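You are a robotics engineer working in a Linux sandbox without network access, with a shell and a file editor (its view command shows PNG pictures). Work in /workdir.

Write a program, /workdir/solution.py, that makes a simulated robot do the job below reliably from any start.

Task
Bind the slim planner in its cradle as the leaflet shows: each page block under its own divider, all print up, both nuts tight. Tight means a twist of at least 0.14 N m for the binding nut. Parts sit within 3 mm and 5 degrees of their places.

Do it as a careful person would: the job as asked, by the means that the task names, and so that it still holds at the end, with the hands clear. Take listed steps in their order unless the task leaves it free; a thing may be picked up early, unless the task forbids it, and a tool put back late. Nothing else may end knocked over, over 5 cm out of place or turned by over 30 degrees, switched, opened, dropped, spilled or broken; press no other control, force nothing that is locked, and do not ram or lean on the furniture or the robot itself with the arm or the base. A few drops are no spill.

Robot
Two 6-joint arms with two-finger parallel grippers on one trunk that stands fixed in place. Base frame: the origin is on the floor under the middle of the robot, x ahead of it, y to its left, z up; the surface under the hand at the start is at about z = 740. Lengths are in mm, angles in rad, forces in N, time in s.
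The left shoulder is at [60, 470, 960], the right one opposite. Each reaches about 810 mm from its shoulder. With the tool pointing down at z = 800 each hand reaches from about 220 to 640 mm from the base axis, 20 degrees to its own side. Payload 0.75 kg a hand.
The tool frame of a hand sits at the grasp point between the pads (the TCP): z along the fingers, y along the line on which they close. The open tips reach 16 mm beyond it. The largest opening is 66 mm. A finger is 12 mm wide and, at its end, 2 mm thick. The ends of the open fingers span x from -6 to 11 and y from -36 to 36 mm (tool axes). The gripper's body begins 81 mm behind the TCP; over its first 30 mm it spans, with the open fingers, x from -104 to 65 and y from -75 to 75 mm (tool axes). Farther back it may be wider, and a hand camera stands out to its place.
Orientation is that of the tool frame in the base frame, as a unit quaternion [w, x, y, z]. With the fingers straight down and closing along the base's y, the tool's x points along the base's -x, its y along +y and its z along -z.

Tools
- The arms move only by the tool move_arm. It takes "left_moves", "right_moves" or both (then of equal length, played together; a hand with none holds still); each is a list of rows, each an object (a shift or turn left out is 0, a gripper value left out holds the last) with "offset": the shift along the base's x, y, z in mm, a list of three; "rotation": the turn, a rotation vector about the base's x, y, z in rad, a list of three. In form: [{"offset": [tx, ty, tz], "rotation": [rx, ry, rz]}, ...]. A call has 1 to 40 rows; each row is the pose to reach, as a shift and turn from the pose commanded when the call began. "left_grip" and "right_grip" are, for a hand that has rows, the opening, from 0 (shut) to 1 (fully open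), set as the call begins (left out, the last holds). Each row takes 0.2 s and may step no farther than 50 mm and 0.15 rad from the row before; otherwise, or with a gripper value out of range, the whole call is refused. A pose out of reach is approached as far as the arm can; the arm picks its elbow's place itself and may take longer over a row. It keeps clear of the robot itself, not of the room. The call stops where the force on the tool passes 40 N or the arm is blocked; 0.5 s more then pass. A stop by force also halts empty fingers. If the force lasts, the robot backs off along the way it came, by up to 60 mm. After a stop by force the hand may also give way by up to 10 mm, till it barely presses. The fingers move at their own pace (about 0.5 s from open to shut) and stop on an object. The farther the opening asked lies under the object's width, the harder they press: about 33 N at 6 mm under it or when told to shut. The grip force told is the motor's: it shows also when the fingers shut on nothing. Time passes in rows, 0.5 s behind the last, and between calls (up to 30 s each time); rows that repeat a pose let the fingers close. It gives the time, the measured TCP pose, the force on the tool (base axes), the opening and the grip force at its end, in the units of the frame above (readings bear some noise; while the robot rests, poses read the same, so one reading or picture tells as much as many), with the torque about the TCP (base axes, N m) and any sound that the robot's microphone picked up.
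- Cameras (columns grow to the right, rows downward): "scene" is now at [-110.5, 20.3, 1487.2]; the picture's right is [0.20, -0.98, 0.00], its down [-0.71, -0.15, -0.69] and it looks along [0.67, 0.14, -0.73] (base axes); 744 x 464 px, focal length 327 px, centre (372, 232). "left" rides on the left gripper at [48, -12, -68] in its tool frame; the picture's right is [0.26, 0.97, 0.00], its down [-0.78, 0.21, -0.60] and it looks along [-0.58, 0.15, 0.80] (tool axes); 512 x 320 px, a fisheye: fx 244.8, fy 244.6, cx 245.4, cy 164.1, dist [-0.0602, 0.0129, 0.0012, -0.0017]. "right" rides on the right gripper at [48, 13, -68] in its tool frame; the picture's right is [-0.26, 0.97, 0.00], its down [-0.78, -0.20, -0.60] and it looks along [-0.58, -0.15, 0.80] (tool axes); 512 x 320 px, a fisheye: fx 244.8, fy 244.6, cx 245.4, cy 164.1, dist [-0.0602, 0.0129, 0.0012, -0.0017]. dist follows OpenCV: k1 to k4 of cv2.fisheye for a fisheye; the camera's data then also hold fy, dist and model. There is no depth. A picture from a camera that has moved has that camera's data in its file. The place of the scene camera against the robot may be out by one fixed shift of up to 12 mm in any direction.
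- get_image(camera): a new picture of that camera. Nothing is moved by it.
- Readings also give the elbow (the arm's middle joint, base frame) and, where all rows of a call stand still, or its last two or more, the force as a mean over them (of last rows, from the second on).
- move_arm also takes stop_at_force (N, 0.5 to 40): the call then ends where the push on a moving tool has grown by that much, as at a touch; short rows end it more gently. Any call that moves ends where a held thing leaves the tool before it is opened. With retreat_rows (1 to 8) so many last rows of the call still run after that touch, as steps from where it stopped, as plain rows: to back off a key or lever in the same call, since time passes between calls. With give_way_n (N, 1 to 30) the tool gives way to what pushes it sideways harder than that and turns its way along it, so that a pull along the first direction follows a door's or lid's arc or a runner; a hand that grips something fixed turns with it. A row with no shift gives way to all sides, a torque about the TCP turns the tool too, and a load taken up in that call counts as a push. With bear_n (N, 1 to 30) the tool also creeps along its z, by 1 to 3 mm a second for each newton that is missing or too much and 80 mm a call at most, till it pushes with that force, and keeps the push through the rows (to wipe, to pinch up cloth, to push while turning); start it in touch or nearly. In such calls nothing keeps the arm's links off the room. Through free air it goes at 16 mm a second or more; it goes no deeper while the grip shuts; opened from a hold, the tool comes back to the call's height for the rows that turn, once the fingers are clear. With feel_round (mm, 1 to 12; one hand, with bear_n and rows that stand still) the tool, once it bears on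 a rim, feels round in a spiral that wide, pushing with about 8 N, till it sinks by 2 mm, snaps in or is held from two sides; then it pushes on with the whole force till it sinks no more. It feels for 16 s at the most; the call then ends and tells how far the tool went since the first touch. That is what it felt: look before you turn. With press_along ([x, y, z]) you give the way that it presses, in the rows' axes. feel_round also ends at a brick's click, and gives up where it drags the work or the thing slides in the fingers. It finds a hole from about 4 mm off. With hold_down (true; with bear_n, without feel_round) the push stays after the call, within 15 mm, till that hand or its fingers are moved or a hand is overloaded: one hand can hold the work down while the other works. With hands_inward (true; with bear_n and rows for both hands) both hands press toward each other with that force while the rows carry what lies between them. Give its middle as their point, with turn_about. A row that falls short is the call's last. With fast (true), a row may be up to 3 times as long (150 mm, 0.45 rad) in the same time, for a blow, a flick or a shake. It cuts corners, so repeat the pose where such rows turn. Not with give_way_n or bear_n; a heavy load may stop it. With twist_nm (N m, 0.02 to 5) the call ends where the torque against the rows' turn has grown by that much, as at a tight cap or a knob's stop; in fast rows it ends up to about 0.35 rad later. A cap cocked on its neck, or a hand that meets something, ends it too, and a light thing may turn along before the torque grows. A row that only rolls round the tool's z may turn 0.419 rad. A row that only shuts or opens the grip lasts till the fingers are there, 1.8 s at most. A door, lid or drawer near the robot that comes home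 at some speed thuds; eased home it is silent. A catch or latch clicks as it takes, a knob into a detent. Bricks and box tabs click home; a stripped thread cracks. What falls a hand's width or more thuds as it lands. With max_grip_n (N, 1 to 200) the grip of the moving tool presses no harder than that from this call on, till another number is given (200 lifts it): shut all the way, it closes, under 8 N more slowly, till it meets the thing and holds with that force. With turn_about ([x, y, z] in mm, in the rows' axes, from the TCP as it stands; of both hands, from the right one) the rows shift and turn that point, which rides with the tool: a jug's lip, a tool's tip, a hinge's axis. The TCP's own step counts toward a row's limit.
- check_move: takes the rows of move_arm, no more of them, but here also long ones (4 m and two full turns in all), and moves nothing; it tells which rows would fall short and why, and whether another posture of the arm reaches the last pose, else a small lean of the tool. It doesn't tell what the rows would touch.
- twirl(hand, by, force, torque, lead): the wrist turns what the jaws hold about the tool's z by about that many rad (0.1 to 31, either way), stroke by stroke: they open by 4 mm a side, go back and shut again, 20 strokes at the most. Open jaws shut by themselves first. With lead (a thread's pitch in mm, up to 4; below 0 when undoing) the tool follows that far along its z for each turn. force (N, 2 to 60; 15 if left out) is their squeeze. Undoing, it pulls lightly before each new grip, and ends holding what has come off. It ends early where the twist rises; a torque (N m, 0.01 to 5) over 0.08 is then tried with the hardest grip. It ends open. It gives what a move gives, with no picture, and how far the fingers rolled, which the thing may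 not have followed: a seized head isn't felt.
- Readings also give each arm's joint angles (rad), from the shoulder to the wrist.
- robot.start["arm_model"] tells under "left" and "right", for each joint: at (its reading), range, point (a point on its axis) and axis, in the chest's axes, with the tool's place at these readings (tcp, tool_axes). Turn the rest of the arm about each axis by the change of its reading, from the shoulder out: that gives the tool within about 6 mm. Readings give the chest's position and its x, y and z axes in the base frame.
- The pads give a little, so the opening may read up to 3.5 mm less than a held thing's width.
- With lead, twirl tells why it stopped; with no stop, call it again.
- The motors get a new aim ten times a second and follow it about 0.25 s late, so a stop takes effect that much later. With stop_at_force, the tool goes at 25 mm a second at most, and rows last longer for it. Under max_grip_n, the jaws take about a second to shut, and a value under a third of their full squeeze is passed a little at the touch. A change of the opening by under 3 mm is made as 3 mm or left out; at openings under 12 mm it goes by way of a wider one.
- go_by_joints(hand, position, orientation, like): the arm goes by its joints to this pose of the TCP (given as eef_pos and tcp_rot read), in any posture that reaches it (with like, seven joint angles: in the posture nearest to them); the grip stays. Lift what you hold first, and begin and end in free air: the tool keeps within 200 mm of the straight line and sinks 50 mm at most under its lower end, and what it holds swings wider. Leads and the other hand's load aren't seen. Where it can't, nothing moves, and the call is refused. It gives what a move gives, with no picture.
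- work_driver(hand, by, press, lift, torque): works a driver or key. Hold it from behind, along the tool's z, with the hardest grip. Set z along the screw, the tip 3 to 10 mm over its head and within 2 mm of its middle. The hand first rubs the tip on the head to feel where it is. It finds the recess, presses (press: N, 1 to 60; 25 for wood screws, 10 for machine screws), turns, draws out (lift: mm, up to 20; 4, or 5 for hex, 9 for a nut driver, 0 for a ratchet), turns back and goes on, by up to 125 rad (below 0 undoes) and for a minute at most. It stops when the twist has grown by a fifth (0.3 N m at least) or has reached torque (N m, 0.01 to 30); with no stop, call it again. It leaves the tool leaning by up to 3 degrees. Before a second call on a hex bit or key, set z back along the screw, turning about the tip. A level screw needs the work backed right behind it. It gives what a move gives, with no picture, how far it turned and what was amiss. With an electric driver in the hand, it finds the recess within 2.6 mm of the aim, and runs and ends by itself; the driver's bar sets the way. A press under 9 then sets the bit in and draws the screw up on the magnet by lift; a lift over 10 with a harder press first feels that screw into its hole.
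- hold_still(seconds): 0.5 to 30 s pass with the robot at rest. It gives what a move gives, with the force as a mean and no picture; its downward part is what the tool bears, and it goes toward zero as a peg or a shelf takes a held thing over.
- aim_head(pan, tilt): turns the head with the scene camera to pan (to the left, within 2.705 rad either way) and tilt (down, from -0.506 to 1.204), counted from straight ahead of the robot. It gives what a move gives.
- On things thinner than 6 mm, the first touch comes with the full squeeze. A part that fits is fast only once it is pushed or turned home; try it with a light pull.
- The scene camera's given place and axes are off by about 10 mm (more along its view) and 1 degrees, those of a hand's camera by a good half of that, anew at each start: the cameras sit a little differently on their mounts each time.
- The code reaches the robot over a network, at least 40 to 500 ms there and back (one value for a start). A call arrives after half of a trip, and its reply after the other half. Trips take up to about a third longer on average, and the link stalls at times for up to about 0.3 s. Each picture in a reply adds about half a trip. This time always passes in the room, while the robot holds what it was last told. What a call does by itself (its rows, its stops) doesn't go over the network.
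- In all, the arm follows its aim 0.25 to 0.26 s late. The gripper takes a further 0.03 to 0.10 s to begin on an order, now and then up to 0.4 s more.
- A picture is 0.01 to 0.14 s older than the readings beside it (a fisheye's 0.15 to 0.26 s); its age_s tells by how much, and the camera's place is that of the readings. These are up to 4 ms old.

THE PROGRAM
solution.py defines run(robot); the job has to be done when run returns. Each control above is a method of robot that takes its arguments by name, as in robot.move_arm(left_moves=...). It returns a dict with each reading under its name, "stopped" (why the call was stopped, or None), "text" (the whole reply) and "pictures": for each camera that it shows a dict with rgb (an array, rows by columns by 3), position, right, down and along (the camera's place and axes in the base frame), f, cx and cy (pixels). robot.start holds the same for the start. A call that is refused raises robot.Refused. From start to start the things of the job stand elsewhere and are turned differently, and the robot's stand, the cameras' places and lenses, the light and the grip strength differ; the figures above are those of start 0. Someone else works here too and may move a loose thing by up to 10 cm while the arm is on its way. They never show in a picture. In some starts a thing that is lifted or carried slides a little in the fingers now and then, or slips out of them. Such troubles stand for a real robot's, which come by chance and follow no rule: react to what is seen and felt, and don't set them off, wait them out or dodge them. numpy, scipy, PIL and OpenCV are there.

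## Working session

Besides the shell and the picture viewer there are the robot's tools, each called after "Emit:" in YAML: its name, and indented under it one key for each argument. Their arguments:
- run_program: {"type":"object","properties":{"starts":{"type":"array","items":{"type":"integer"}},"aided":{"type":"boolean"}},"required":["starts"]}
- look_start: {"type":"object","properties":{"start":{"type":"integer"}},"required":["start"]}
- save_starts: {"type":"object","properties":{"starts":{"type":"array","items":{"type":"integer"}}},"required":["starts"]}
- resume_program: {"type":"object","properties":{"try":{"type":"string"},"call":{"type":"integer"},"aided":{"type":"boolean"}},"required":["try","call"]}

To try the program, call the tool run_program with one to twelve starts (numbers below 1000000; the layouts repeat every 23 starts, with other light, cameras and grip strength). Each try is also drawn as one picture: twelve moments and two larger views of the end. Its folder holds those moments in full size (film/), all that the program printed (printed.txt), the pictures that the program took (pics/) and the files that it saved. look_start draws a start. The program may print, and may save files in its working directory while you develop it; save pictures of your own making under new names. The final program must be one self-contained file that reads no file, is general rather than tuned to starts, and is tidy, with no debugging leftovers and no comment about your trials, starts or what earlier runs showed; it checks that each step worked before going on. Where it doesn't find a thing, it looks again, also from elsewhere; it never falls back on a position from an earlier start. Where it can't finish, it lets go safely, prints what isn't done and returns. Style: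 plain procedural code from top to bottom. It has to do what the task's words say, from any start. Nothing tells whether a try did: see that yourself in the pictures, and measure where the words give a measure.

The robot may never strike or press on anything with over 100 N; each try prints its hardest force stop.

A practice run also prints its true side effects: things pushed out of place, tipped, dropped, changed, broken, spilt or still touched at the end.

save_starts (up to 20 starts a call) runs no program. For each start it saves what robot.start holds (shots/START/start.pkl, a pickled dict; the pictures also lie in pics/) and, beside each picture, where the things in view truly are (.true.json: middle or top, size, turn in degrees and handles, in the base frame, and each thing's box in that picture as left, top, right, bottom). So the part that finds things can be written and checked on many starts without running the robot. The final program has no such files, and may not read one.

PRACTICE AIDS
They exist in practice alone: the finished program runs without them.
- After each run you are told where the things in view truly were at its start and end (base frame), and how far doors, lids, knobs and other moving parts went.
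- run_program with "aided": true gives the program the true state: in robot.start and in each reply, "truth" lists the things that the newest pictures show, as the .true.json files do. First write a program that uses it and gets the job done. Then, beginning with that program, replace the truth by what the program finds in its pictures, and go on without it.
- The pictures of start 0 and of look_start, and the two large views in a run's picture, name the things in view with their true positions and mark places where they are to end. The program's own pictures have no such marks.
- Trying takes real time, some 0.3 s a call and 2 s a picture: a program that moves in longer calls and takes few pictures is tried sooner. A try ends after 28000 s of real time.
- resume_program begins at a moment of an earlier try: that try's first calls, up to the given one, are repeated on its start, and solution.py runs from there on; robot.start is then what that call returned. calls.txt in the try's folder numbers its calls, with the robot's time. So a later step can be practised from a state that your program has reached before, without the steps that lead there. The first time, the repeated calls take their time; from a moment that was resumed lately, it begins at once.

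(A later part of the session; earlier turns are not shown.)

```bash
cd /workdir && cat src/d_setup.py src/g_job.py
```

```text
# ---------------------------------------------------------------- getting to know the place

TABLE_Z, MAT_Z, SHEET_Z = 740.0, 749.0, 762.0
MAT_LENGTH, MAT_WIDTH, BOARD_RIM = 750.0, 290.0, 5.0
TRAVEL_Z = 875.0
LOOSE = [10, 10, 10, 0.1, 0.1, 0.1]


def resting_pose(arm):
    return shift(390, 420 * arm.side, 950) @ turn('z', 0.4 * arm.side) @ leaning(0.2)


def overview(robot, pan=0.0, tilt_down=0.85):
    """A view from the head."""
    robot.aim_head(pan=pan, tilt=tilt_down)
    picture = robot.get_image(camera='scene')['pictures']['scene']
    camera = shift(*picture['position'])
    camera[:3, :3] = Rotation.from_matrix(np.c_[picture['right'], picture['down'], picture['along']]).as_matrix()
    return make_view(picture, camera)


def find_board(view):
    """The binding board's mat, as the largest dark patch that the table surrounds."""
    x, y = np.meshgrid(np.arange(240, 900, 2.0), np.arange(-560, 560, 2.0), indexing='ij')
    places = np.stack([x, y, 0 * x + MAT_Z], axis=-1)
    light = sample(view.rgb[..., 0] + view.rgb[..., 1], project(view, apply(inverse(view.camera), places)))
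    for share in (0.55, 0.47, 0.4, 0.33, 0.65):
        dark = cv2.morphologyEx(np.uint8(light < share * np.percentile(light, 70)), cv2.MORPH_OPEN, np.ones((3, 3)))
        count, labels = cv2.connectedComponents(dark, connectivity=4)
        sizes = np.bincount(labels.ravel(), minlength=count)
        sizes[np.r_[0, labels[0], labels[-1], labels[:, 0], labels[:, -1]]] = 0
        middle, size, angle = cv2.minAreaRect(np.float32(places[labels == sizes.argmax()][:, :2]))
        if np.abs(np.sort(size) - [MAT_WIDTH, MAT_LENGTH]).max() < 35:
            pose = shift(*middle, MAT_Z) @ turn('z', np.radians(angle if size[0] > size[1] else angle + 90))
            return SimpleNamespace(pose=pose, length=MAT_LENGTH, width=MAT_WIDTH)
    return None


def find_layout(robot, sheets):
    """Gives the board and sets the sheets' rough poses, from the head's camera."""
    for pan, tilt_down in ((0, 0.85), (0.15, 0.75), (-0.15, 0.95), (0, 0.7)):
        view = overview(robot, pan, tilt_down)
        board, found = find_board(view), []
        for sheet in sheets if board else []:
            sheet.pose, score = search(view, sheet, at_height(board.pose, SHEET_Z), 420, np.pi, lambda places: covers(
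                board, places, 25) & ~np.any([covers(other, places) for other in found], axis=0))
            if score > 0.3:
                found.append(sheet)
        if len(found) == len(sheets):
            return board
    raise Trouble('the board with all its sheets is not to be seen')


def study_fingers(arm):
    """Looks at the fingers against the bare table, to learn how the camera sits."""
    for x, y in ((290, 330), (300, 450), (280, 240)):
        travel(arm, shift(x, y * arm.side, 840) @ turn('z', np.pi) @ leaning(0.43))
        views = []
        for opening in (28, 46, FULL_OPENING):
            set_grip(arm, opening)
            views.append(look(arm))
        if fit_mount(arm, views):
            return
    raise Trouble(f'the {arm.name} camera does not show its fingers')


def reachable(arm, tool, spare=0.12):
    """The pose, drawn toward the shoulder as far as it takes to be within reach, or None."""
    inward = (arm.shoulder - tool[:3, 3]) * [1, 1, 0]
    poses = (shift(*inward * distance / np.linalg.norm(inward)) @ tool for distance in range(0, 240, 3))
    return next((pose for pose in poses if in_reach(arm, pose, spare)), None)


def bearing(arm, pose):
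    """The direction from the shoulder to a pose."""
    return np.arctan2(*(pose[:3, 3] - arm.shoulder)[1::-1])


def viewpoint(arm, pose, pitch, roll, yaw):
    """A tool pose whose camera stands over a place, or as near to that as the arm reaches."""
    tool = turn('z', bearing(arm, pose) + arm.side * yaw) @ leaning(pitch, arm.side * roll)
    return reachable(arm, at_height(shift(*pose[:3, 3] - (tool @ arm.mount)[:3, 3] * 0.7) @ tool, TRAVEL_Z - 10))


def survey(arm, sheets):
    """Views of the sheets on this arm's side, with the wrist held in varied ways."""
    near = sorted(sheets, key=lambda sheet: np.linalg.norm(sheet.pose[:3, 3] - arm.shoulder))[:7]
    near.sort(key=lambda sheet: -arm.side * sheet.pose[1, 3])
    holds = [(0.55, 0.1, 0.6), (0.15, -0.15, 0.5), (0.4, 0.2, 1.0), (0.55, -0.2, 0.5), (0.25, 0.1, 1.2)]
    views = []
    for sheet, hold in zip(near + near[::-1], itertools.cycle(holds)):
        tool = viewpoint(arm, sheet.pose, *hold)
        if tool is not None:
            travel(arm, tool)
            views.append(look(arm))
    return views


def learn_from(views, arms, sheets):
    """Finds the sheets in the survey's views and calibrates on them; tells whether that worked."""
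    for reach, sigma in ((60, LOOSE), (24, LOOSE), (10, np.multiply(LOOSE, 0.3))):
        sightings = [(view, sheet, sight(view, sheet, sheet.pose, reach, 0.15, sigma)) for view in views
                     for sheet in sheets if np.linalg.norm((sheet.pose[:3, 3] - view.camera[:3, 3])[:2]) < 160]
        sightings = [sighting for sighting in sightings if sighting[2]]
        for sheet in sheets:
            if any(seen is sheet and not same_way(fit.pose, sheet.pose) for _, seen, fit in sightings):
                sheet.pose = sheet.pose @ turn('z', np.pi)
        sightings = [(view, sheet, fit) for view, sheet, fit in sightings if same_way(fit.pose, sheet.pose)]
        errors = calibrate(arms, sheets, sightings)
        if DEBUG: DEBUG(sightings, errors)
    fewest = min(sum(view.arm is arm for view, _, _ in sightings) for arm in arms)
    return fewest >= 8 and np.median(np.abs(errors)) < 1.5
DEBUG = None


def get_ready(work):
    """Finds the board and the sheets, and calibrates both arms on them."""
    sheets, views = leaflet_order(), []
    for arm in work.arms:
        jump(arm, shift(330, 400 * arm.side, 950) @ turn('z', np.pi) @ leaning(0))
    work.board = find_layout(work.robot, sheets)
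    for arm in work.arms:
        study_fingers(arm)
        travel(arm, at_height(tool_pose(arm), 920))
        views += survey(arm, sheets)
        travel(arm, resting_pose(arm))
    rough = np.mean([sheet.pose[:3, 3] for sheet in sheets], axis=0)
    if not learn_from(views, work.arms, sheets):
        raise Trouble('the arms could not be calibrated')
    work.head_fix = shift(*(np.mean([sheet.pose[:3, 3] for sheet in sheets], axis=0) - rough))
    work.board.pose = work.head_fix @ work.board.pose
    work.back, work.loose = sheets[0], sheets[1:]
    work.rests = [sheet.pose @ shift(z=-sheet.thickness) for sheet in work.loose]


# ---------------------------------------------------------------- the job

def prepare(work):
    """Gets to know the place, and has each arm measure the planner for itself."""
    get_ready(work)
    for arm in work.arms:
        arm.planner = see_planner(work, arm, work.back.pose)
        if arm.planner is None:
            raise Trouble('the back cover is not seen in its cradle')


def tighten(work, post):
    """Screws a nut down; if that fails, makes sure that it is on its post and begins anew."""
    try:
        screw_down(work, post)
    except Trouble as trouble:
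        recover(work, trouble)
        put_nut_on(work, post)
        screw_down(work, post)


def persist(work, step, *things):
    """Does a step, and begins it anew up to twice if it goes wrong."""
    for _ in range(2):
        try:
            return step(work, *things)
        except Trouble as trouble:
            recover(work, trouble)
    return step(work, *things)


def bind_planner(work):
    """Does the leaflet's steps in their order, and strikes each off the list of what is left."""
    persist(work, prepare)
    for sheet in list(work.loose):
        bind_sheet(work, sheet)
        work.left.remove(sheet.name)
    posts = work.back.holes[::-1]
    for post in posts:
        put_nut_on(work, post)
    work.left.remove('putting the nuts on')
    for post in [*posts, posts[0]]:
        persist(work, tighten, post)
    work.left.remove('tightening the nuts')


def run(robot):
    arms = [make_arm(robot, name) for name in ('left', 'right')]
    steps = [sheet.name for sheet in leaflet_order()[1:]] + ['putting the nuts on', 'tightening the nuts']
    work = SimpleNamespace(robot=robot, arms=arms, bound=[], nuts=[], left=steps)
    try:
        bind_planner(work)
        print('The planner is bound.')
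    except (Trouble, np.linalg.LinAlgError) as trouble:
        print(f'Stopped: {trouble}. Not done: {", ".join(work.left)}.')
    for arm in work.arms:
        let_go(work, arm)
        try:
            park(arm)
        except Trouble as trouble:
            print(f'The hand stays where it is: {trouble}.')
```

```bash
cd /workdir && sed -n 1,330p src/e_sheets.py
```

```text
# ---------------------------------------------------------------- keeping clear

FINGER_TIP = np.array([0.0, 0.0, 16.0])
FINGER_SECTIONS = (((-3, 4, 10), (0, 3), 16), ((-6, 3, 11), (0, 7), 6), ((-10, 2, 14), (1, 13), -8),
                   ((-15, 2, 18), (2, 20), -24))
FINGER_POINTS = np.array([[x, y, z] for xs, ys, z in FINGER_SECTIONS for x in xs for y in ys])
LEEWAY = 20.0
BODY_POINTS = np.array([[x, y, -81] for x in np.linspace(-104, 65, 12) for y in np.linspace(-75, 75, 11)])


def box(pose, length, width):
    """Something in the way that reaches up to its pose."""
    return SimpleNamespace(pose=pose, length=length, width=width)


def top_sheet(work):
    return work.bound[-1] if work.bound else work.back


def stack_top(work):
    return work.back.pose @ shift(z=sum(sheet.thickness for sheet in work.bound))


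def tip_of(arm, post):
    """Where this arm finds the tip of a post; seen from above, things seem a little higher than they are."""
    return shift(*apply(arm.planner, post + [0, 0, POST_HEIGHT - 1.3]))


def rest_bars(work):
    return [box(rest @ shift(x), 8, 40) for rest in work.rests for x in (-35, 35)]


def obstacles(work, but=None):
    things = [box(work.back.pose @ shift(z=3), 174, 80), box(stack_top(work), 156, 68)]
    things += [box(work.back.pose @ shift(*post + [0, 0, POST_HEIGHT]), 16, 16) for post in work.back.holes]
    things += rest_bars(work) + [nut for nut in work.nuts if nut is not but]
    return things + [box(sheet.pose, sheet.length, sheet.width + TAB_WIDTH * bool(sheet.tab))
                     for sheet in work.loose if sheet is not but]


def floor_at(work, place):
    """The height of what lies under a place: the stack, the board or the table."""
    if covers(work.back, place):
        return stack_top(work)[2, 3]
    return work.board.pose[2, 3] - (0 if covers(work.board, place, BOARD_RIM) else MAT_Z - TABLE_Z)


def note_nuts(work, view):
    """Brings the list of loose nuts up to date for the ground under a hand's camera."""
    middle, taken = at_height(view.camera, work.board.pose[2, 3] + NUT_HEIGHT)[:3, 3], obstacles(work)
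    spots = brass_spots(view, middle, 100, lambda places: near_board(work, places) & ~np.any(
        [covers(thing, places, 3) for thing in taken if not any(thing is nut for nut in work.nuts)], axis=0))
    hidden = [nut for nut in work.nuts if np.abs(nut.pose[:3, 3] - middle).max() > 90
              or sample(view.clear, project(view, apply(inverse(view.camera), nut.pose[None, :3, 3])))[0] < 1]
    poses = [see_nut(view, spot, floor_at(work, spot)) for spot in spots[:4]]
    seen = [box(shift(*pose[:3, 3] + [0, 0, NUT_HEIGHT / 2]), 24, 24) for pose in poses if pose is not None]
    work.nuts = seen + [nut for nut in hidden if not any(covers(other, nut.pose[:3, 3]) for other in seen)]


def finger_points(opening):
    points = FINGER_POINTS + [0, opening / 2, 0]
    return np.r_[points, points * [1, -1, 1]]


def is_clear(tool, opening, things):
    """Whether the fingers and the gripper's body keep off these things and off the board."""
    body = apply(tool, BODY_POINTS)
    points = np.r_[apply(tool, finger_points(opening)), body - [0, 0, 4]]
    return body[:, 2].min() > MAT_Z + 10 and not any(
        np.any(covers(thing, points, 1.0) & (apply(inverse(thing.pose), points)[:, 2] < 0)) for thing in things)


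def rise(arm, height=TRAVEL_Z):
    if tool_pose(arm)[2, 3] < height - 8:
        travel(arm, reachable(arm, at_height(tool_pose(arm), height), 0.03))


def hover(work, arm, tool):
    """Goes to a pose from above, once the other arm is out of the way."""
    for other in work.arms:
        if other is not arm:
            park(other)
    if np.linalg.norm(gap(tool, tool_pose(arm))[:2]) > 25 or np.linalg.norm(gap(tool, tool_pose(arm))[3:]) > 0.3:
        rise(arm)
        travel(arm, reachable(arm, at_height(tool, max(TRAVEL_Z, tool[2, 3])), 0.03))
    travel(arm, reachable(arm, tool, 0.03))


def carry(arm, tool, load, things):
    """Brings a load (points in the tool's axes) to a pose, keeping it as low on the way as these things allow."""
    tool, points = reachable(arm, tool, 0.03), np.r_[load, finger_points(arm.opening), BODY_POINTS]
    poses = [at_height(forward(arm, joints + arm.zero)[0], tool_pose(arm)[2, 3])
             for joints in [arm.joints, *way_to(arm, tool, 25)]]
    places = np.array([apply(pose, points) for pose in poses])
    floors = np.max([np.where(covers(thing, places, LEEWAY), thing.pose[2, 3], MAT_Z) for thing in things], axis=0)
    lifts = maximum_filter1d(np.maximum(floors + LEEWAY - places[..., 2], 0).max(axis=1), 5)
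    poses = [reachable(arm, shift(z=lift) @ pose, 0) for pose, lift in zip(poses, lifts)] + [tool]
    follow(arm, [joints_within_reach(arm, pose) for pose in poses[int(lifts[0] < 3):]])


def park(arm):
    if np.linalg.norm(gap(resting_pose(arm), tool_pose(arm))[:3]) > 40:
        rise(arm)
        travel(arm, resting_pose(arm))


def open_hand(arm, opening):
    set_grip(arm, opening)
    arm.source = None


def close_hand(arm, force):
    set_grip(arm, 0, force, wait=6)
    arm.source = tool_pose(arm)


def let_go(work, arm):
    """Puts what the hand may still hold back where it came from, and lifts the open hand clear."""
    for _ in range(3):
        try:
            if arm.source is not None and arm.opening > 5:
                rise(arm)
                jump(arm, reachable(arm, tool_pose(arm)))
                hover(work, arm, shift(z=3) @ arm.source)
            open_hand(arm, max(arm.opening + 10, 30))
            rise(arm)
            return jump(arm, reachable(arm, tool_pose(arm)))
        except Trouble as trouble:
            print(f'While letting go: {trouble}.')


def recover(work, trouble):
    print(f'Trying again: {trouble}.')
    for arm in work.arms:
        let_go(work, arm)


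def lower_by_shoulder(arm, drop):
    """Lowers the tool by the shoulder alone, which keeps it on its arc more truly than any other move."""
    sink = -jacobian(arm, arm.joints + arm.zero, tool_pose(arm)[:3, 3])[2, 1]
    move_joints(arm, np.array([0, drop / sink, 0, 0, 0, 0]))


def up_the_arc(arm, pose, height):
    """The pose from which lower_by_shoulder leads to this one."""
    arc = jacobian(arm, arm.joints + arm.zero, pose[:3, 3])[:3, 1]
    return shift(*arc / arc[2] * height) @ pose


# ---------------------------------------------------------------- handling the sheets

LYING = [6, 6, 2, 0.003, 0.003, 0.1]
IN_HAND = [4, 1.5, 3, 0.03, 0.08, 0.02]
IN_CRADLE = [4, 4, 1, 0.002, 0.002, 0.05]
SHEET_GRIP_N, END_GRIP_N, BLOCKED_N = 14, 32, 5.5
TRIES = 12


def seat(work, sheet, planner):
    """Where the sheet belongs on top of the stack, with the back cover at the pose planner."""
    on_posts = shift(*work.back.holes[0] - sheet.holes[0] + [0, 0, sheet.thickness])
    return planner @ on_posts @ inverse(work.back.pose) @ stack_top(work)


def edge_grips(sheet, room):
    """Ways to take a sheet by its long edges, the best first, as the tool's pose in the sheet's axes.

    The fingertips can go down by room mm from its face."""
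    options = itertools.product((1, -1), (6, 13, -4, -14, -24, -34, -44, -52, -60, 24, 36), (0.52, 0.58, 0.35, 0.15),
                                (0, 0.04, -0.04, 0.08, -0.08, 0.12, -0.12, 0.16, -0.16))
    grips = []
    for way, x, pitch, roll in sorted(options, key=lambda o: abs(o[1] - 4) + 40 * abs(o[2] - 0.52) + 300 * abs(o[3])):
        depth = min(max(sheet.thickness + 2.5, 5.5) + 25 * abs(roll),
                    max(room - 2 - 33 * abs(roll), sheet.thickness * (roll == 0)))
        on_tab = sheet.tab is not None and -14 - TAB_LENGTH / 2 < x - way * sheet.tab < 10 + TAB_LENGTH / 2
        if not on_tab and (roll == 0 or depth - 26 * abs(roll) > 3.2):
            fingertips = turn('z', np.pi * (way < 0)) @ shift(x, 0, -depth) @ leaning(pitch, roll)
            grips.append(fingertips @ shift(*-FINGER_TIP))
    return grips


def face_grips(sheet):
    """Ways to pinch a leaning sheet by its faces, over one of its long edges."""
    options = itertools.product((0, 0.3, -0.3, 0.6, -0.6), (0, 15, -15), (0, np.pi), (0, np.pi))
    return [turn('z', edge) @ shift(x, sheet.width / 2 - 16, -sheet.thickness / 2) @ turn('z', slant)
            @ turn('x', np.pi / 2) @ turn('z', way) @ shift(*-FINGER_TIP) for slant, x, edge, way in options]


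def by_faces(grip):
    return abs(grip[2, 1]) > 0.7


def opening_for(sheet, grip):
    return sheet.thickness + 20 if by_faces(grip) else FULL_OPENING


def ways_to_take(work, sheet, pose):
    """The arms and grips with which the sheet can be taken at this pose."""
    things = obstacles(work, sheet)
    arms = sorted(work.arms, key=lambda arm: np.linalg.norm(pose[:3, 3] - arm.shoulder))
    face, on_sheet = upper_face(sheet, pose)
    top = pose @ on_sheet
    grips = [on_sheet @ grip for grip in edge_grips(face, top[2, 3] - floor_at(work, top[:3, 3]))]
    for grip in grips * int(abs(top[2, 1]) < 0.5) + face_grips(sheet) * int(abs(top[2, 1]) > 0.3):
        for arm in arms:
            if in_reach(arm, pose @ grip, 0.04) and is_clear(pose @ grip, opening_for(sheet, grip), things):
                yield arm, grip


def suits_posts(work, arm, sheet, grip, most_roll=0.03):
    """Whether a sheet in this grip can be put over the posts."""
    tool = seat(work, sheet, work.back.pose) @ grip
    return (abs(grip[2, 1]) < most_roll and abs(apply(grip, FINGER_TIP)[0]) < 26 and grip[0, 0] > 0.82
            and grip[2, 2] < 0 and in_reach(arm, tool, 0.08) and in_reach(arm, at_height(tool, TRAVEL_Z), 0.08))


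def free_rests(work, sheet):
    """The poses in which the sheet could lie on rests that nothing else takes up, and be bound from there."""
    others = [thing for thing in work.loose + work.nuts if thing is not sheet]
    poses = [rest @ turn('z', angle) @ shift(z=sheet.thickness) for rest in work.rests for angle in (0, np.pi)
             if not any(covers(box(rest, 200, 100), thing.pose[:3, 3]) for thing in others)]
    return [pose for pose in poses if np.linalg.norm(pose[:3, 3] - sheet.pose[:3, 3]) > 1 and any(
        suits_posts(work, arm, sheet, grip) for arm, grip in itertools.islice(ways_to_take(work, sheet, pose), 12))]


def stances(sheet, slope):
    """The poses, in the axes of a lying sheet, in which it stands on an edge at this slope, ready to tip over flat."""
    ends = [shift(side * sheet.length / 2, 0, -sheet.thickness) for side in (1, -1)]
    sides = [shift(0, side * sheet.width / 2, -sheet.thickness) for side in (1, -1)]
    return ([end @ turn('y', side * slope) @ inverse(end) for side, end in zip((1, -1), ends)]
            + [shift(0, 7 * side) @ edge @ turn('x', side * slope) @ inverse(edge) for side, edge in zip((-1, 1), sides)])


def plan_move(work, sheet):
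    """How to move a sheet next, or None if no grip does.

    Gives the arm and the grip; and if the sheet cannot go straight to the posts, a rest and the stance to let go in."""
    ways = list(ways_to_take(work, sheet, sheet.pose))
    for arm, grip in ways:
        if suits_posts(work, arm, sheet, grip):
            return SimpleNamespace(arm=arm, grip=grip, rest=None)
    rests, things = free_rests(work, sheet), obstacles(work, sheet)
    for slope, (arm, grip) in itertools.product((0, 0.65, 0.8, 0.95, 1.1), ways):
        plans = [SimpleNamespace(arm=arm, grip=grip, rest=rest, stance=stance, tool=rest @ stance @ grip)
                 for stance in stances(sheet, slope) if (stance @ grip)[2, 2] < 0.08 for rest in rests] if slope else [
                 SimpleNamespace(arm=arm, grip=grip, rest=rest, stance=np.eye(4), tool=rest @ grip) for rest in rests]
        plans = [plan for plan in plans if in_reach(arm, plan.tool) and is_clear(plan.tool, opening_for(sheet, grip), things)]
        if plans:
            start = joints_for(arm, sheet.pose @ grip)
            return min(plans, key=lambda plan: np.abs(joints_for(arm, plan.tool) - start).sum())
    return None


def see_face(view, face, guess, reach, swing, allowed):
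    """The fit for a face that lies level or, failing that, aslant; None if it is not seen."""
    level_fit = sight(view, face, level(guess), reach, swing, LYING, allowed) if tilt(guess) < 0.25 else None
    free_fit = sight(view, face, guess, reach, swing, LOOSE, allowed)
    if free_fit and (not level_fit or tilt(free_fit.pose) > 0.03 or abs((free_fit.pose - level_fit.pose)[2, 3]) > 2):
        return free_fit if tilt(free_fit.pose) < 0.25 or (free_fit.holes > 0.3 and facing(view, free_fit.pose) > 0.3) else None
    if level_fit:
        level_fit.pose = level(level_fit.pose)
    return level_fit


def see_lying(view, sheet, guess, reach, swing, allowed=None):
    """The fit for a sheet whose upper face, printed or plain, lies near guess; None if it is not seen."""
    for face, on_sheet in ((sheet, np.eye(4)), (sheet.reverse, sheet.flip)):
        fit = see_face(view, face, guess, reach, swing, allowed) if facing(view, guess) > 0.2 else None
        if fit and shows_print(view, face, fit.pose) == face.printed:
            fit.pose = fit.pose @ on_sheet
            return fit
    return None


def near_board(work, places):
    """Which places lie on or near the board, short of the leaflet behind it."""
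    x, y, _ = np.moveaxis(places - work.board.pose[:3, 3], -1, 0)
    return covers(work.board, places, 130) & ((x < work.board.width / 2 + 30) | (np.abs(y) > 270))


def head_views(work):
    """Views from the head in several directions, with the arms out of the way."""
    for pan, tilt_down in ((0, 0.85), (-0.25, 0.95), (0.25, 0.95)):
        for arm in work.arms:
            park(arm)
        view = overview(work.robot, pan, tilt_down)
        view.camera = work.head_fix @ view.camera
        yield view


def close_views(work, pose):
    """Views of a place from two sides, by the nearer hand."""
    arm = min(work.arms, key=lambda arm: np.linalg.norm(pose[:3, 3] - arm.shoulder))
    open_hand(arm, FULL_OPENING)
    for tool in (viewpoint(arm, pose, 0.5, 0, yaw) for yaw in (0.6, -0.6)):
        if tool is not None:
            hover(work, arm, tool)
            yield look(arm)


def slanted_planes(work):
    """Planes in which a sheet may lean on the posts or on the stack, to either side."""
    tips = work.back.pose @ shift(0, work.back.holes[0, 1], POST_HEIGHT)
    return [support @ turn('x', side * slope) @ shift(0, -15 * side, 3) for side in (1, -1)
            for support in (tips, stack_top(work) @ shift(0, -28 * side)) for slope in (0.3, 0.55, 0.8, 1.05, 1.3)]


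def likely_places(work, sheet):
    """Poses at which the sheet's upper face may lie, as views from the head suggest, and beside the posts."""
    def allowed(places):
        return near_board(work, places)

    def off_its_twin(places):
        twins = [other for other in work.loose if other.colour == sheet.colour and other is not sheet]
        return allowed(places) & ~np.any([covers(twin, places, 6) for twin in twins], axis=0)

    on_board, on_posts = at_height(work.board.pose, SHEET_Z), work.back.pose @ shift(z=POST_HEIGHT - 10)
    for count, view in enumerate(head_views(work)):
        guesses = [search(view, sheet, on_board, 450, np.pi, allowed), search(view, sheet, on_posts, 60, np.pi, allowed),
                   search(view, sheet.reverse, on_board, 450, np.pi, off_its_twin)]
        yield from (pose for pose, score in sorted(guesses, key=lambda guess: -guess[1]) if score > 0.3)
        yield from (on_posts @ shift(0, y) for y in (-45, 45) if count == 0)


def relocate(work, sheet):
    """Looks for a sheet from the head, and then closely."""
    for pose in likely_places(work, sheet):
        planes = [(shift(z=height) @ pose, np.pi) for height in (0, -10, 10)]
```

```bash
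cd /workdir && sed -n 330,600p src/e_sheets.py
```

```text
        planes = [(shift(z=height) @ pose, np.pi) for height in (0, -10, 10)]
        planes += [(plane, 0.3) for plane in slanted_planes(work) if covers(work.back, pose[:3, 3], 45)]
        for view in close_views(work, pose):
            fits = [see_lying(view, sheet, plane, 50, swing, lambda places: near_board(work, places)) for plane, swing in planes]
            if any(fits):
                sheet.pose = max(filter(None, fits), key=lambda fit: fit.share + fit.holes).pose
                return
    raise Trouble(f'the {sheet.name} is not to be found')


def drag_nearer(work, sheet):
    """Sets the shut fingers on a sheet that no grip reaches, and draws it toward the nearer arm."""
    top, things = sheet.pose @ upper_face(sheet, sheet.pose)[1], obstacles(work, sheet)
    arm = min(work.arms, key=lambda arm: np.linalg.norm(top[:3, 3] - arm.shoulder))
    way = np.r_[(arm.shoulder - top[:3, 3])[:2] + [270, 0], 0]
    way /= np.linalg.norm(way)
    for x, pitch in itertools.product((40, 60), (0.35, 0.6, -0.7, -0.85)):
        spot = top @ shift(x * np.sign(way @ top[:3, 0]))
        tool = (shift(*spot[:3, 3]) @ turn('z', bearing(arm, spot) + np.pi * (pitch < 0)) @ leaning(pitch)
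                @ shift(0, 0, -FINGER_TIP[2]))
        if all(in_reach(arm, shift(z=z) @ tool, 0.04) for z in (-10, 20)) and is_clear(tool, 0, things):
            hover(work, arm, shift(z=20) @ tool)
            set_grip(arm, 0)
            travel(arm, shift(z=-8) @ tool, step=5)
            travel(arm, shift(*45 * way + [0, 0, -8]) @ tool, step=4)
            return rise(arm)
    raise Trouble(f'no hand reaches the {sheet.name}')


def over_grip(sheet, grip, height):
    """The tool's pose so many mm short of a grip, on its way there."""
    if by_faces(grip):
        return sheet.pose @ grip @ shift(z=-height)
    return sheet.pose @ shift(z=height * np.sign(sheet.pose[2, 2])) @ grip


def approach(work, sheet):
    """Brings an open hand just over the sheet, wherever that lies now. Gives the plan for moving it."""
    for count in range(8):
        plan = plan_move(work, sheet)
        if plan is None or (by_faces(plan.grip) and count == 0):
            if count > 0:
                drag_nearer(work, sheet)
            relocate(work, sheet)
            continue
        arm, grip = plan.arm, plan.grip
        if abs(arm.opening - opening_for(sheet, grip)) > 2:
            open_hand(arm, opening_for(sheet, grip))
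        hover(work, arm, over_grip(sheet, grip, 45))
        if by_faces(grip):
            return plan
        for height in (14, None):
            view = look(arm)
            fit = see_lying(view, sheet, sheet.pose @ upper_face(sheet, sheet.pose)[1], 24, 0.3)
            if fit is None:
                relocate(work, sheet)
                break
            moved, sheet.pose = np.linalg.norm(gap(fit.pose, sheet.pose) * [1, 1, 1, 80, 80, 80]) > 10, fit.pose
            note_nuts(work, view)
            if moved or not is_clear(sheet.pose @ grip, FULL_OPENING, work.nuts):
                break
            if height is None:
                return plan
            above = reachable(arm, over_grip(sheet, grip, height), 0)
            travel(arm, above)
            settle(arm, above, (1.2, 4, 0.02, 0.02))
    raise Trouble(f'the {sheet.name} does not come within a grip')


def see_held(arm, sheet, held, margin=0.0):
    """The pose of the held sheet in the tool's axes, or None if the hand has lost it.

    The known pose is kept unless another agrees better with the view, by this margin."""
    if by_faces(inverse(held)):
        return held if arm.opening > sheet.thickness - 4 else None
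    view = look(arm)
    face, on_sheet = upper_face(sheet, turn('x', np.pi) @ held)
    guess = tool_pose(arm) @ held @ on_sheet
    if abs(arm.opening - sheet.width) > 5:
        return None
    fit = fit_sheet(view, face, guess, IN_HAND, (7, 4, 3, 2))
    if fit.share < 0.8:
        fits = [fit_sheet(view, face, guess @ shift(x, 0, z) @ turn('y', pitch), IN_HAND)
                for x in (0, -7, 7) for z in (0, -4) for pitch in (0, -0.15, 0.15, -0.35, 0.35)]
        fit = max(fits, key=lambda fit: fit.share + 0.3 * fit.holes)
    if margin and fit_sheet(view, face, guess, 0.002 * np.array(IN_HAND), (2,)).share > max(fit.share - margin, 0.55):
        return held
    return inverse(tool_pose(arm)) @ fit.pose @ on_sheet if fit.share > 0.55 else None


def take(arm, sheet, grip):
    """Grips the sheet under the hand and lifts it. Gives its pose in the tool's axes."""
    travel(arm, sheet.pose @ grip, step=6 if by_faces(grip) else 35)
    settle(arm, sheet.pose @ grip, (1.3, 1.0, 0.015, 0.02))
    close_hand(arm, END_GRIP_N if 'block' in sheet.name and abs(apply(grip, FINGER_TIP)[0]) > 26 else SHEET_GRIP_N)
    if abs(arm.opening - (sheet.thickness - 1 if by_faces(grip) else sheet.width)) > 3:
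        raise Trouble(f'the fingers did not get the {sheet.name}')
    held = inverse(tool_pose(arm)) @ sheet.pose
    rise(arm, tool_pose(arm)[2, 3] + 30)
    return checked_hold(arm, sheet, held)


def checked_hold(arm, sheet, held, margin=0.0):
    held = see_held(arm, sheet, held, margin)
    if held is None:
        raise Trouble(f'the {sheet.name} slipped out')
    return held


def carry_sheet(work, arm, sheet, held, tool):
    points = [[x * sheet.length, y * sheet.width, -sheet.thickness] for x in np.linspace(-0.5, 0.5, 7) for y in (-0.5, 0, 0.5)]
    carry(arm, tool, apply(held, points), obstacles(work, sheet))


def lay_down(work, sheet, held, plan):
    """Lays the held sheet on a pair of rests, or stands it on them at a slope, and lets go."""
    arm, place = plan.arm, plan.rest @ plan.stance
    carry_sheet(work, arm, sheet, held, shift(z=30) @ plan.tool)
    held = checked_hold(arm, sheet, held)
    tool = reachable(arm, shift(*(place - plan.tool @ held)[:3, 3] * [1, 1, 0]) @ plan.tool, 0)
    for height, tolerance in ((12, (2, 4, 0.03, 0.03)), (1.5, (2.5, 1.5, 0.03, 0.03))):
        travel(arm, shift(z=height) @ tool)
        settle(arm, shift(z=height) @ tool, tolerance, tries=5)
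    open_hand(arm, opening_for(sheet, plan.grip))
    sheet.pose = at_height(level(tool_pose(arm) @ held @ inverse(plan.stance)), plan.rest[2, 3])
    if by_faces(plan.grip):
        travel(arm, tool_pose(arm) @ shift(z=-35), step=6)
    rise(arm, tool_pose(arm)[2, 3] + 45)


def see_planner(work, arm, guess):
    """The back cover's pose as this arm finds it by the top sheet, from where it puts sheets on; or None."""
    top, found = top_sheet(work), []
    on_top = shift(*work.back.holes[0] - top.holes[0]) @ inverse(work.back.pose) @ stack_top(work)
    if arm.opening < FULL_OPENING - 2:
        open_hand(arm, FULL_OPENING)
    for x, y, z in ((0, 3, 0), (6, -3, 10)):
        height = POST_HEIGHT + 8 + z + 14 * bool(work.bound)
        hover(work, arm, guess @ shift(x, y, height) @ leaning(0.52) @ shift(*-FINGER_TIP))
        fit = sight(look(arm), top, guess @ on_top, 16, 0.1, IN_CRADLE, least=0.5 if work.bound else 0.7)
        if fit and same_way(fit.pose, guess):
            found.append(gap(level(fit.pose) @ inverse(on_top), guess))
    if not found or (work.bound and (len(found) < 2 or np.abs(found[0] - found[1])[:2].max() > 3)):
        return None
    change = np.mean(found, axis=0)
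    return shift(*change[:3]) @ guess @ turn('z', change[5])


def follow_planner(work, arm):
    """Looks whether the planner has shifted by more than its sheets' play, and if so keeps its new place."""
    seen = see_planner(work, arm, arm.planner)
    if seen is None or not -6 < seen[2, 3] - arm.planner[2, 3] < 3:
        return
    shifts = apply(seen, work.back.holes) - apply(arm.planner, work.back.holes)
    if 2.2 < np.linalg.norm(shifts[:, :2], axis=1).max() < 25:
        moved = at_height(seen, arm.planner[2, 3]) @ inverse(arm.planner)
        work.back.pose = moved @ work.back.pose
        for each in work.arms:
            each.planner = moved @ each.planner


def start_on_posts(arm, sheet, held, tips):
    """Lines the holes up over the posts' tips and dips the sheet. Gives its hold, and whether it went on."""
    holes = shift(0, sheet.holes[0, 1], -sheet.thickness)
    above = up_the_arc(arm, tips, 7)
    for _ in range(4):
        travel(arm, above @ inverse(held @ holes))
        settle(arm, above, (0.5, 2.5, 0.015, 0.008), held @ holes, 25, on_arc=True)
        before, held = held, checked_hold(arm, sheet, held, 0.15)
        if np.abs(apply(held, sheet.holes) - apply(before, sheet.holes)).max() < 0.9:
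            break
    for press in range(2):
        height = (tool_pose(arm) @ held @ holes)[2, 3] - tips[2, 3]
        if height > -5 and (press == 0 or arm.reply[arm.name + '_wrist_force'][2] < BLOCKED_N):
            lower_by_shoulder(arm, height + 7)
    held = checked_hold(arm, sheet, held, 0.15)
    ends = apply(inverse(tips) @ tool_pose(arm) @ held, sheet.holes - [0, 0, sheet.thickness])
    return held, ends[:, 2].max() < -3 and np.abs(ends[:, 1]).max() < 4 and abs(ends[:, 0].mean()) < 4


def lower_on_posts(arm, sheet, held, place):
    """Lowers a sheet that is on the posts until the fingertips are near the stack or it catches, and lets go."""
    arm.source, start, height = None, held, np.inf
    tool = shift(*(place - tool_pose(arm) @ held)[:3, 3]) @ tool_pose(arm)
    for _ in range(7):
        off = (tool_pose(arm) @ held - place)[:3, 3]
        release = max(0, -apply(inverse(held), FINGER_TIP)[2] - sheet.thickness) + 2
        if off[2] < release + 2 or (height < np.inf and (off[2] > height - 2 or np.hypot(*off[:2]) > 4)):
            break
        height = off[2]
        travel(arm, shift(z=max(release, height - 11)) @ tool, step=4)
        held = see_held(arm, sheet, held) if height > release + 11 else held
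        if held is None or tilt(inverse(start) @ held) > 0.09:
            break
    open_hand(arm, FULL_OPENING)


def thread(work, arm, sheet, held):
    """Puts the held sheet over both posts and lowers it."""
    place, holes = seat(work, sheet, arm.planner), shift(0, sheet.holes[0, 1], -sheet.thickness)
    tips = at_height(place @ holes, tip_of(arm, work.back.holes[0])[2, 3])
    carry_sheet(work, arm, sheet, held, shift(z=25) @ tips @ inverse(held @ holes))
    for x, y in ((0, 0), (0, 0), (1, 0), (-1, 0), (0, 1), (0, -1)):
        held = checked_hold(arm, sheet, held)
        if not suits_posts(work, arm, sheet, inverse(held), 0.06):
            raise Trouble(f'the {sheet.name} has slid in the fingers')
        held, started = start_on_posts(arm, sheet, held, tips @ shift(x, y))
        if started:
            sheet.pose = place
            return lower_on_posts(arm, sheet, held, place)
        hover(work, arm, shift(z=25) @ tips @ inverse(held @ holes))
    raise Trouble(f'the {sheet.name} does not go over the posts')


def shows_on_stack(work, arm, sheet):
    """Whether the sheet, rather than the one before it, is seen in its place on the posts."""
    place, before = seat(work, sheet, arm.planner), top_sheet(work)
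    if arm.opening < FULL_OPENING - 2:
        open_hand(arm, FULL_OPENING)
    above = at_height(place, arm.planner[2, 3] + POST_HEIGHT + 22)
    hover(work, arm, above @ shift(6) @ leaning(0.52) @ shift(*-FINGER_TIP))
    view = look(arm)
    heights = np.arange(place[2, 3], arm.planner[2, 3] + POST_HEIGHT + sheet.thickness, 8)
    pose, score = max((search(view, sheet, at_height(place, z), 12, 0.13) for z in heights), key=lambda found: found[1])
    off = gap(pose, place)
    if DEBUG: print('   on stack', sheet.name, off[[0, 1, 2, 5]], round(score, 2), round(search(view, before, stack_top(work), 8, 0)[1], 2), end=' ')
    in_place = np.hypot(*off[:2]) < 7 and abs(off[5]) < 0.1
    return score > max(0.3, search(view, before, stack_top(work), 8, 0)[1]) and in_place


def press_down(work, arm, place):
    """Presses the top sheet down with the shut fingers between the posts. Tells whether it lies as low as place."""
    tool = place @ shift(0, 15) @ turn('z', -0.6 * arm.side) @ leaning(0.35) @ shift(0, 0, -FINGER_TIP[2])
    hover(work, arm, at_height(tool, tip_of(arm, work.back.holes[0])[2, 3] + 36))
    set_grip(arm, 0)
    travel(arm, shift(z=-3) @ tool, step=5)
    for _ in range(3):
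        before = tool_pose(arm)[2, 3]
        lower_by_shoulder(arm, 4)
        height = tool_pose(arm)[2, 3] - tool[2, 3]
        if before - tool_pose(arm)[2, 3] < 1.5 and height < 2.5:
            break
    if DEBUG: print('   touch', round(height, 1))
    rise(arm)
    return height < 2.5


def bind_sheet(work, sheet):
    """Brings a sheet onto the stack, by way of a nearer rest if need be."""
    brought_by = None
    for attempt in range(TRIES):
        try:
            if brought_by and shows_on_stack(work, brought_by, sheet):
                if press_down(work, brought_by, seat(work, sheet, brought_by.planner)):
                    work.loose.remove(sheet)
                    work.bound.append(sheet)
                    return
                raise Trouble(f'the {sheet.name} hangs on the posts')
            if brought_by and attempt > 2:
                follow_planner(work, brought_by)
            brought_by = None
            plan = approach(work, sheet)
            held = take(plan.arm, sheet, plan.grip)
            if plan.rest is None:
                brought_by = plan.arm
                thread(work, plan.arm, sheet, held)
            else:
                lay_down(work, sheet, held, plan)
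        except Trouble as trouble:
            recover(work, trouble)
    raise Trouble(f'the {sheet.name} could not be put on the posts')
```

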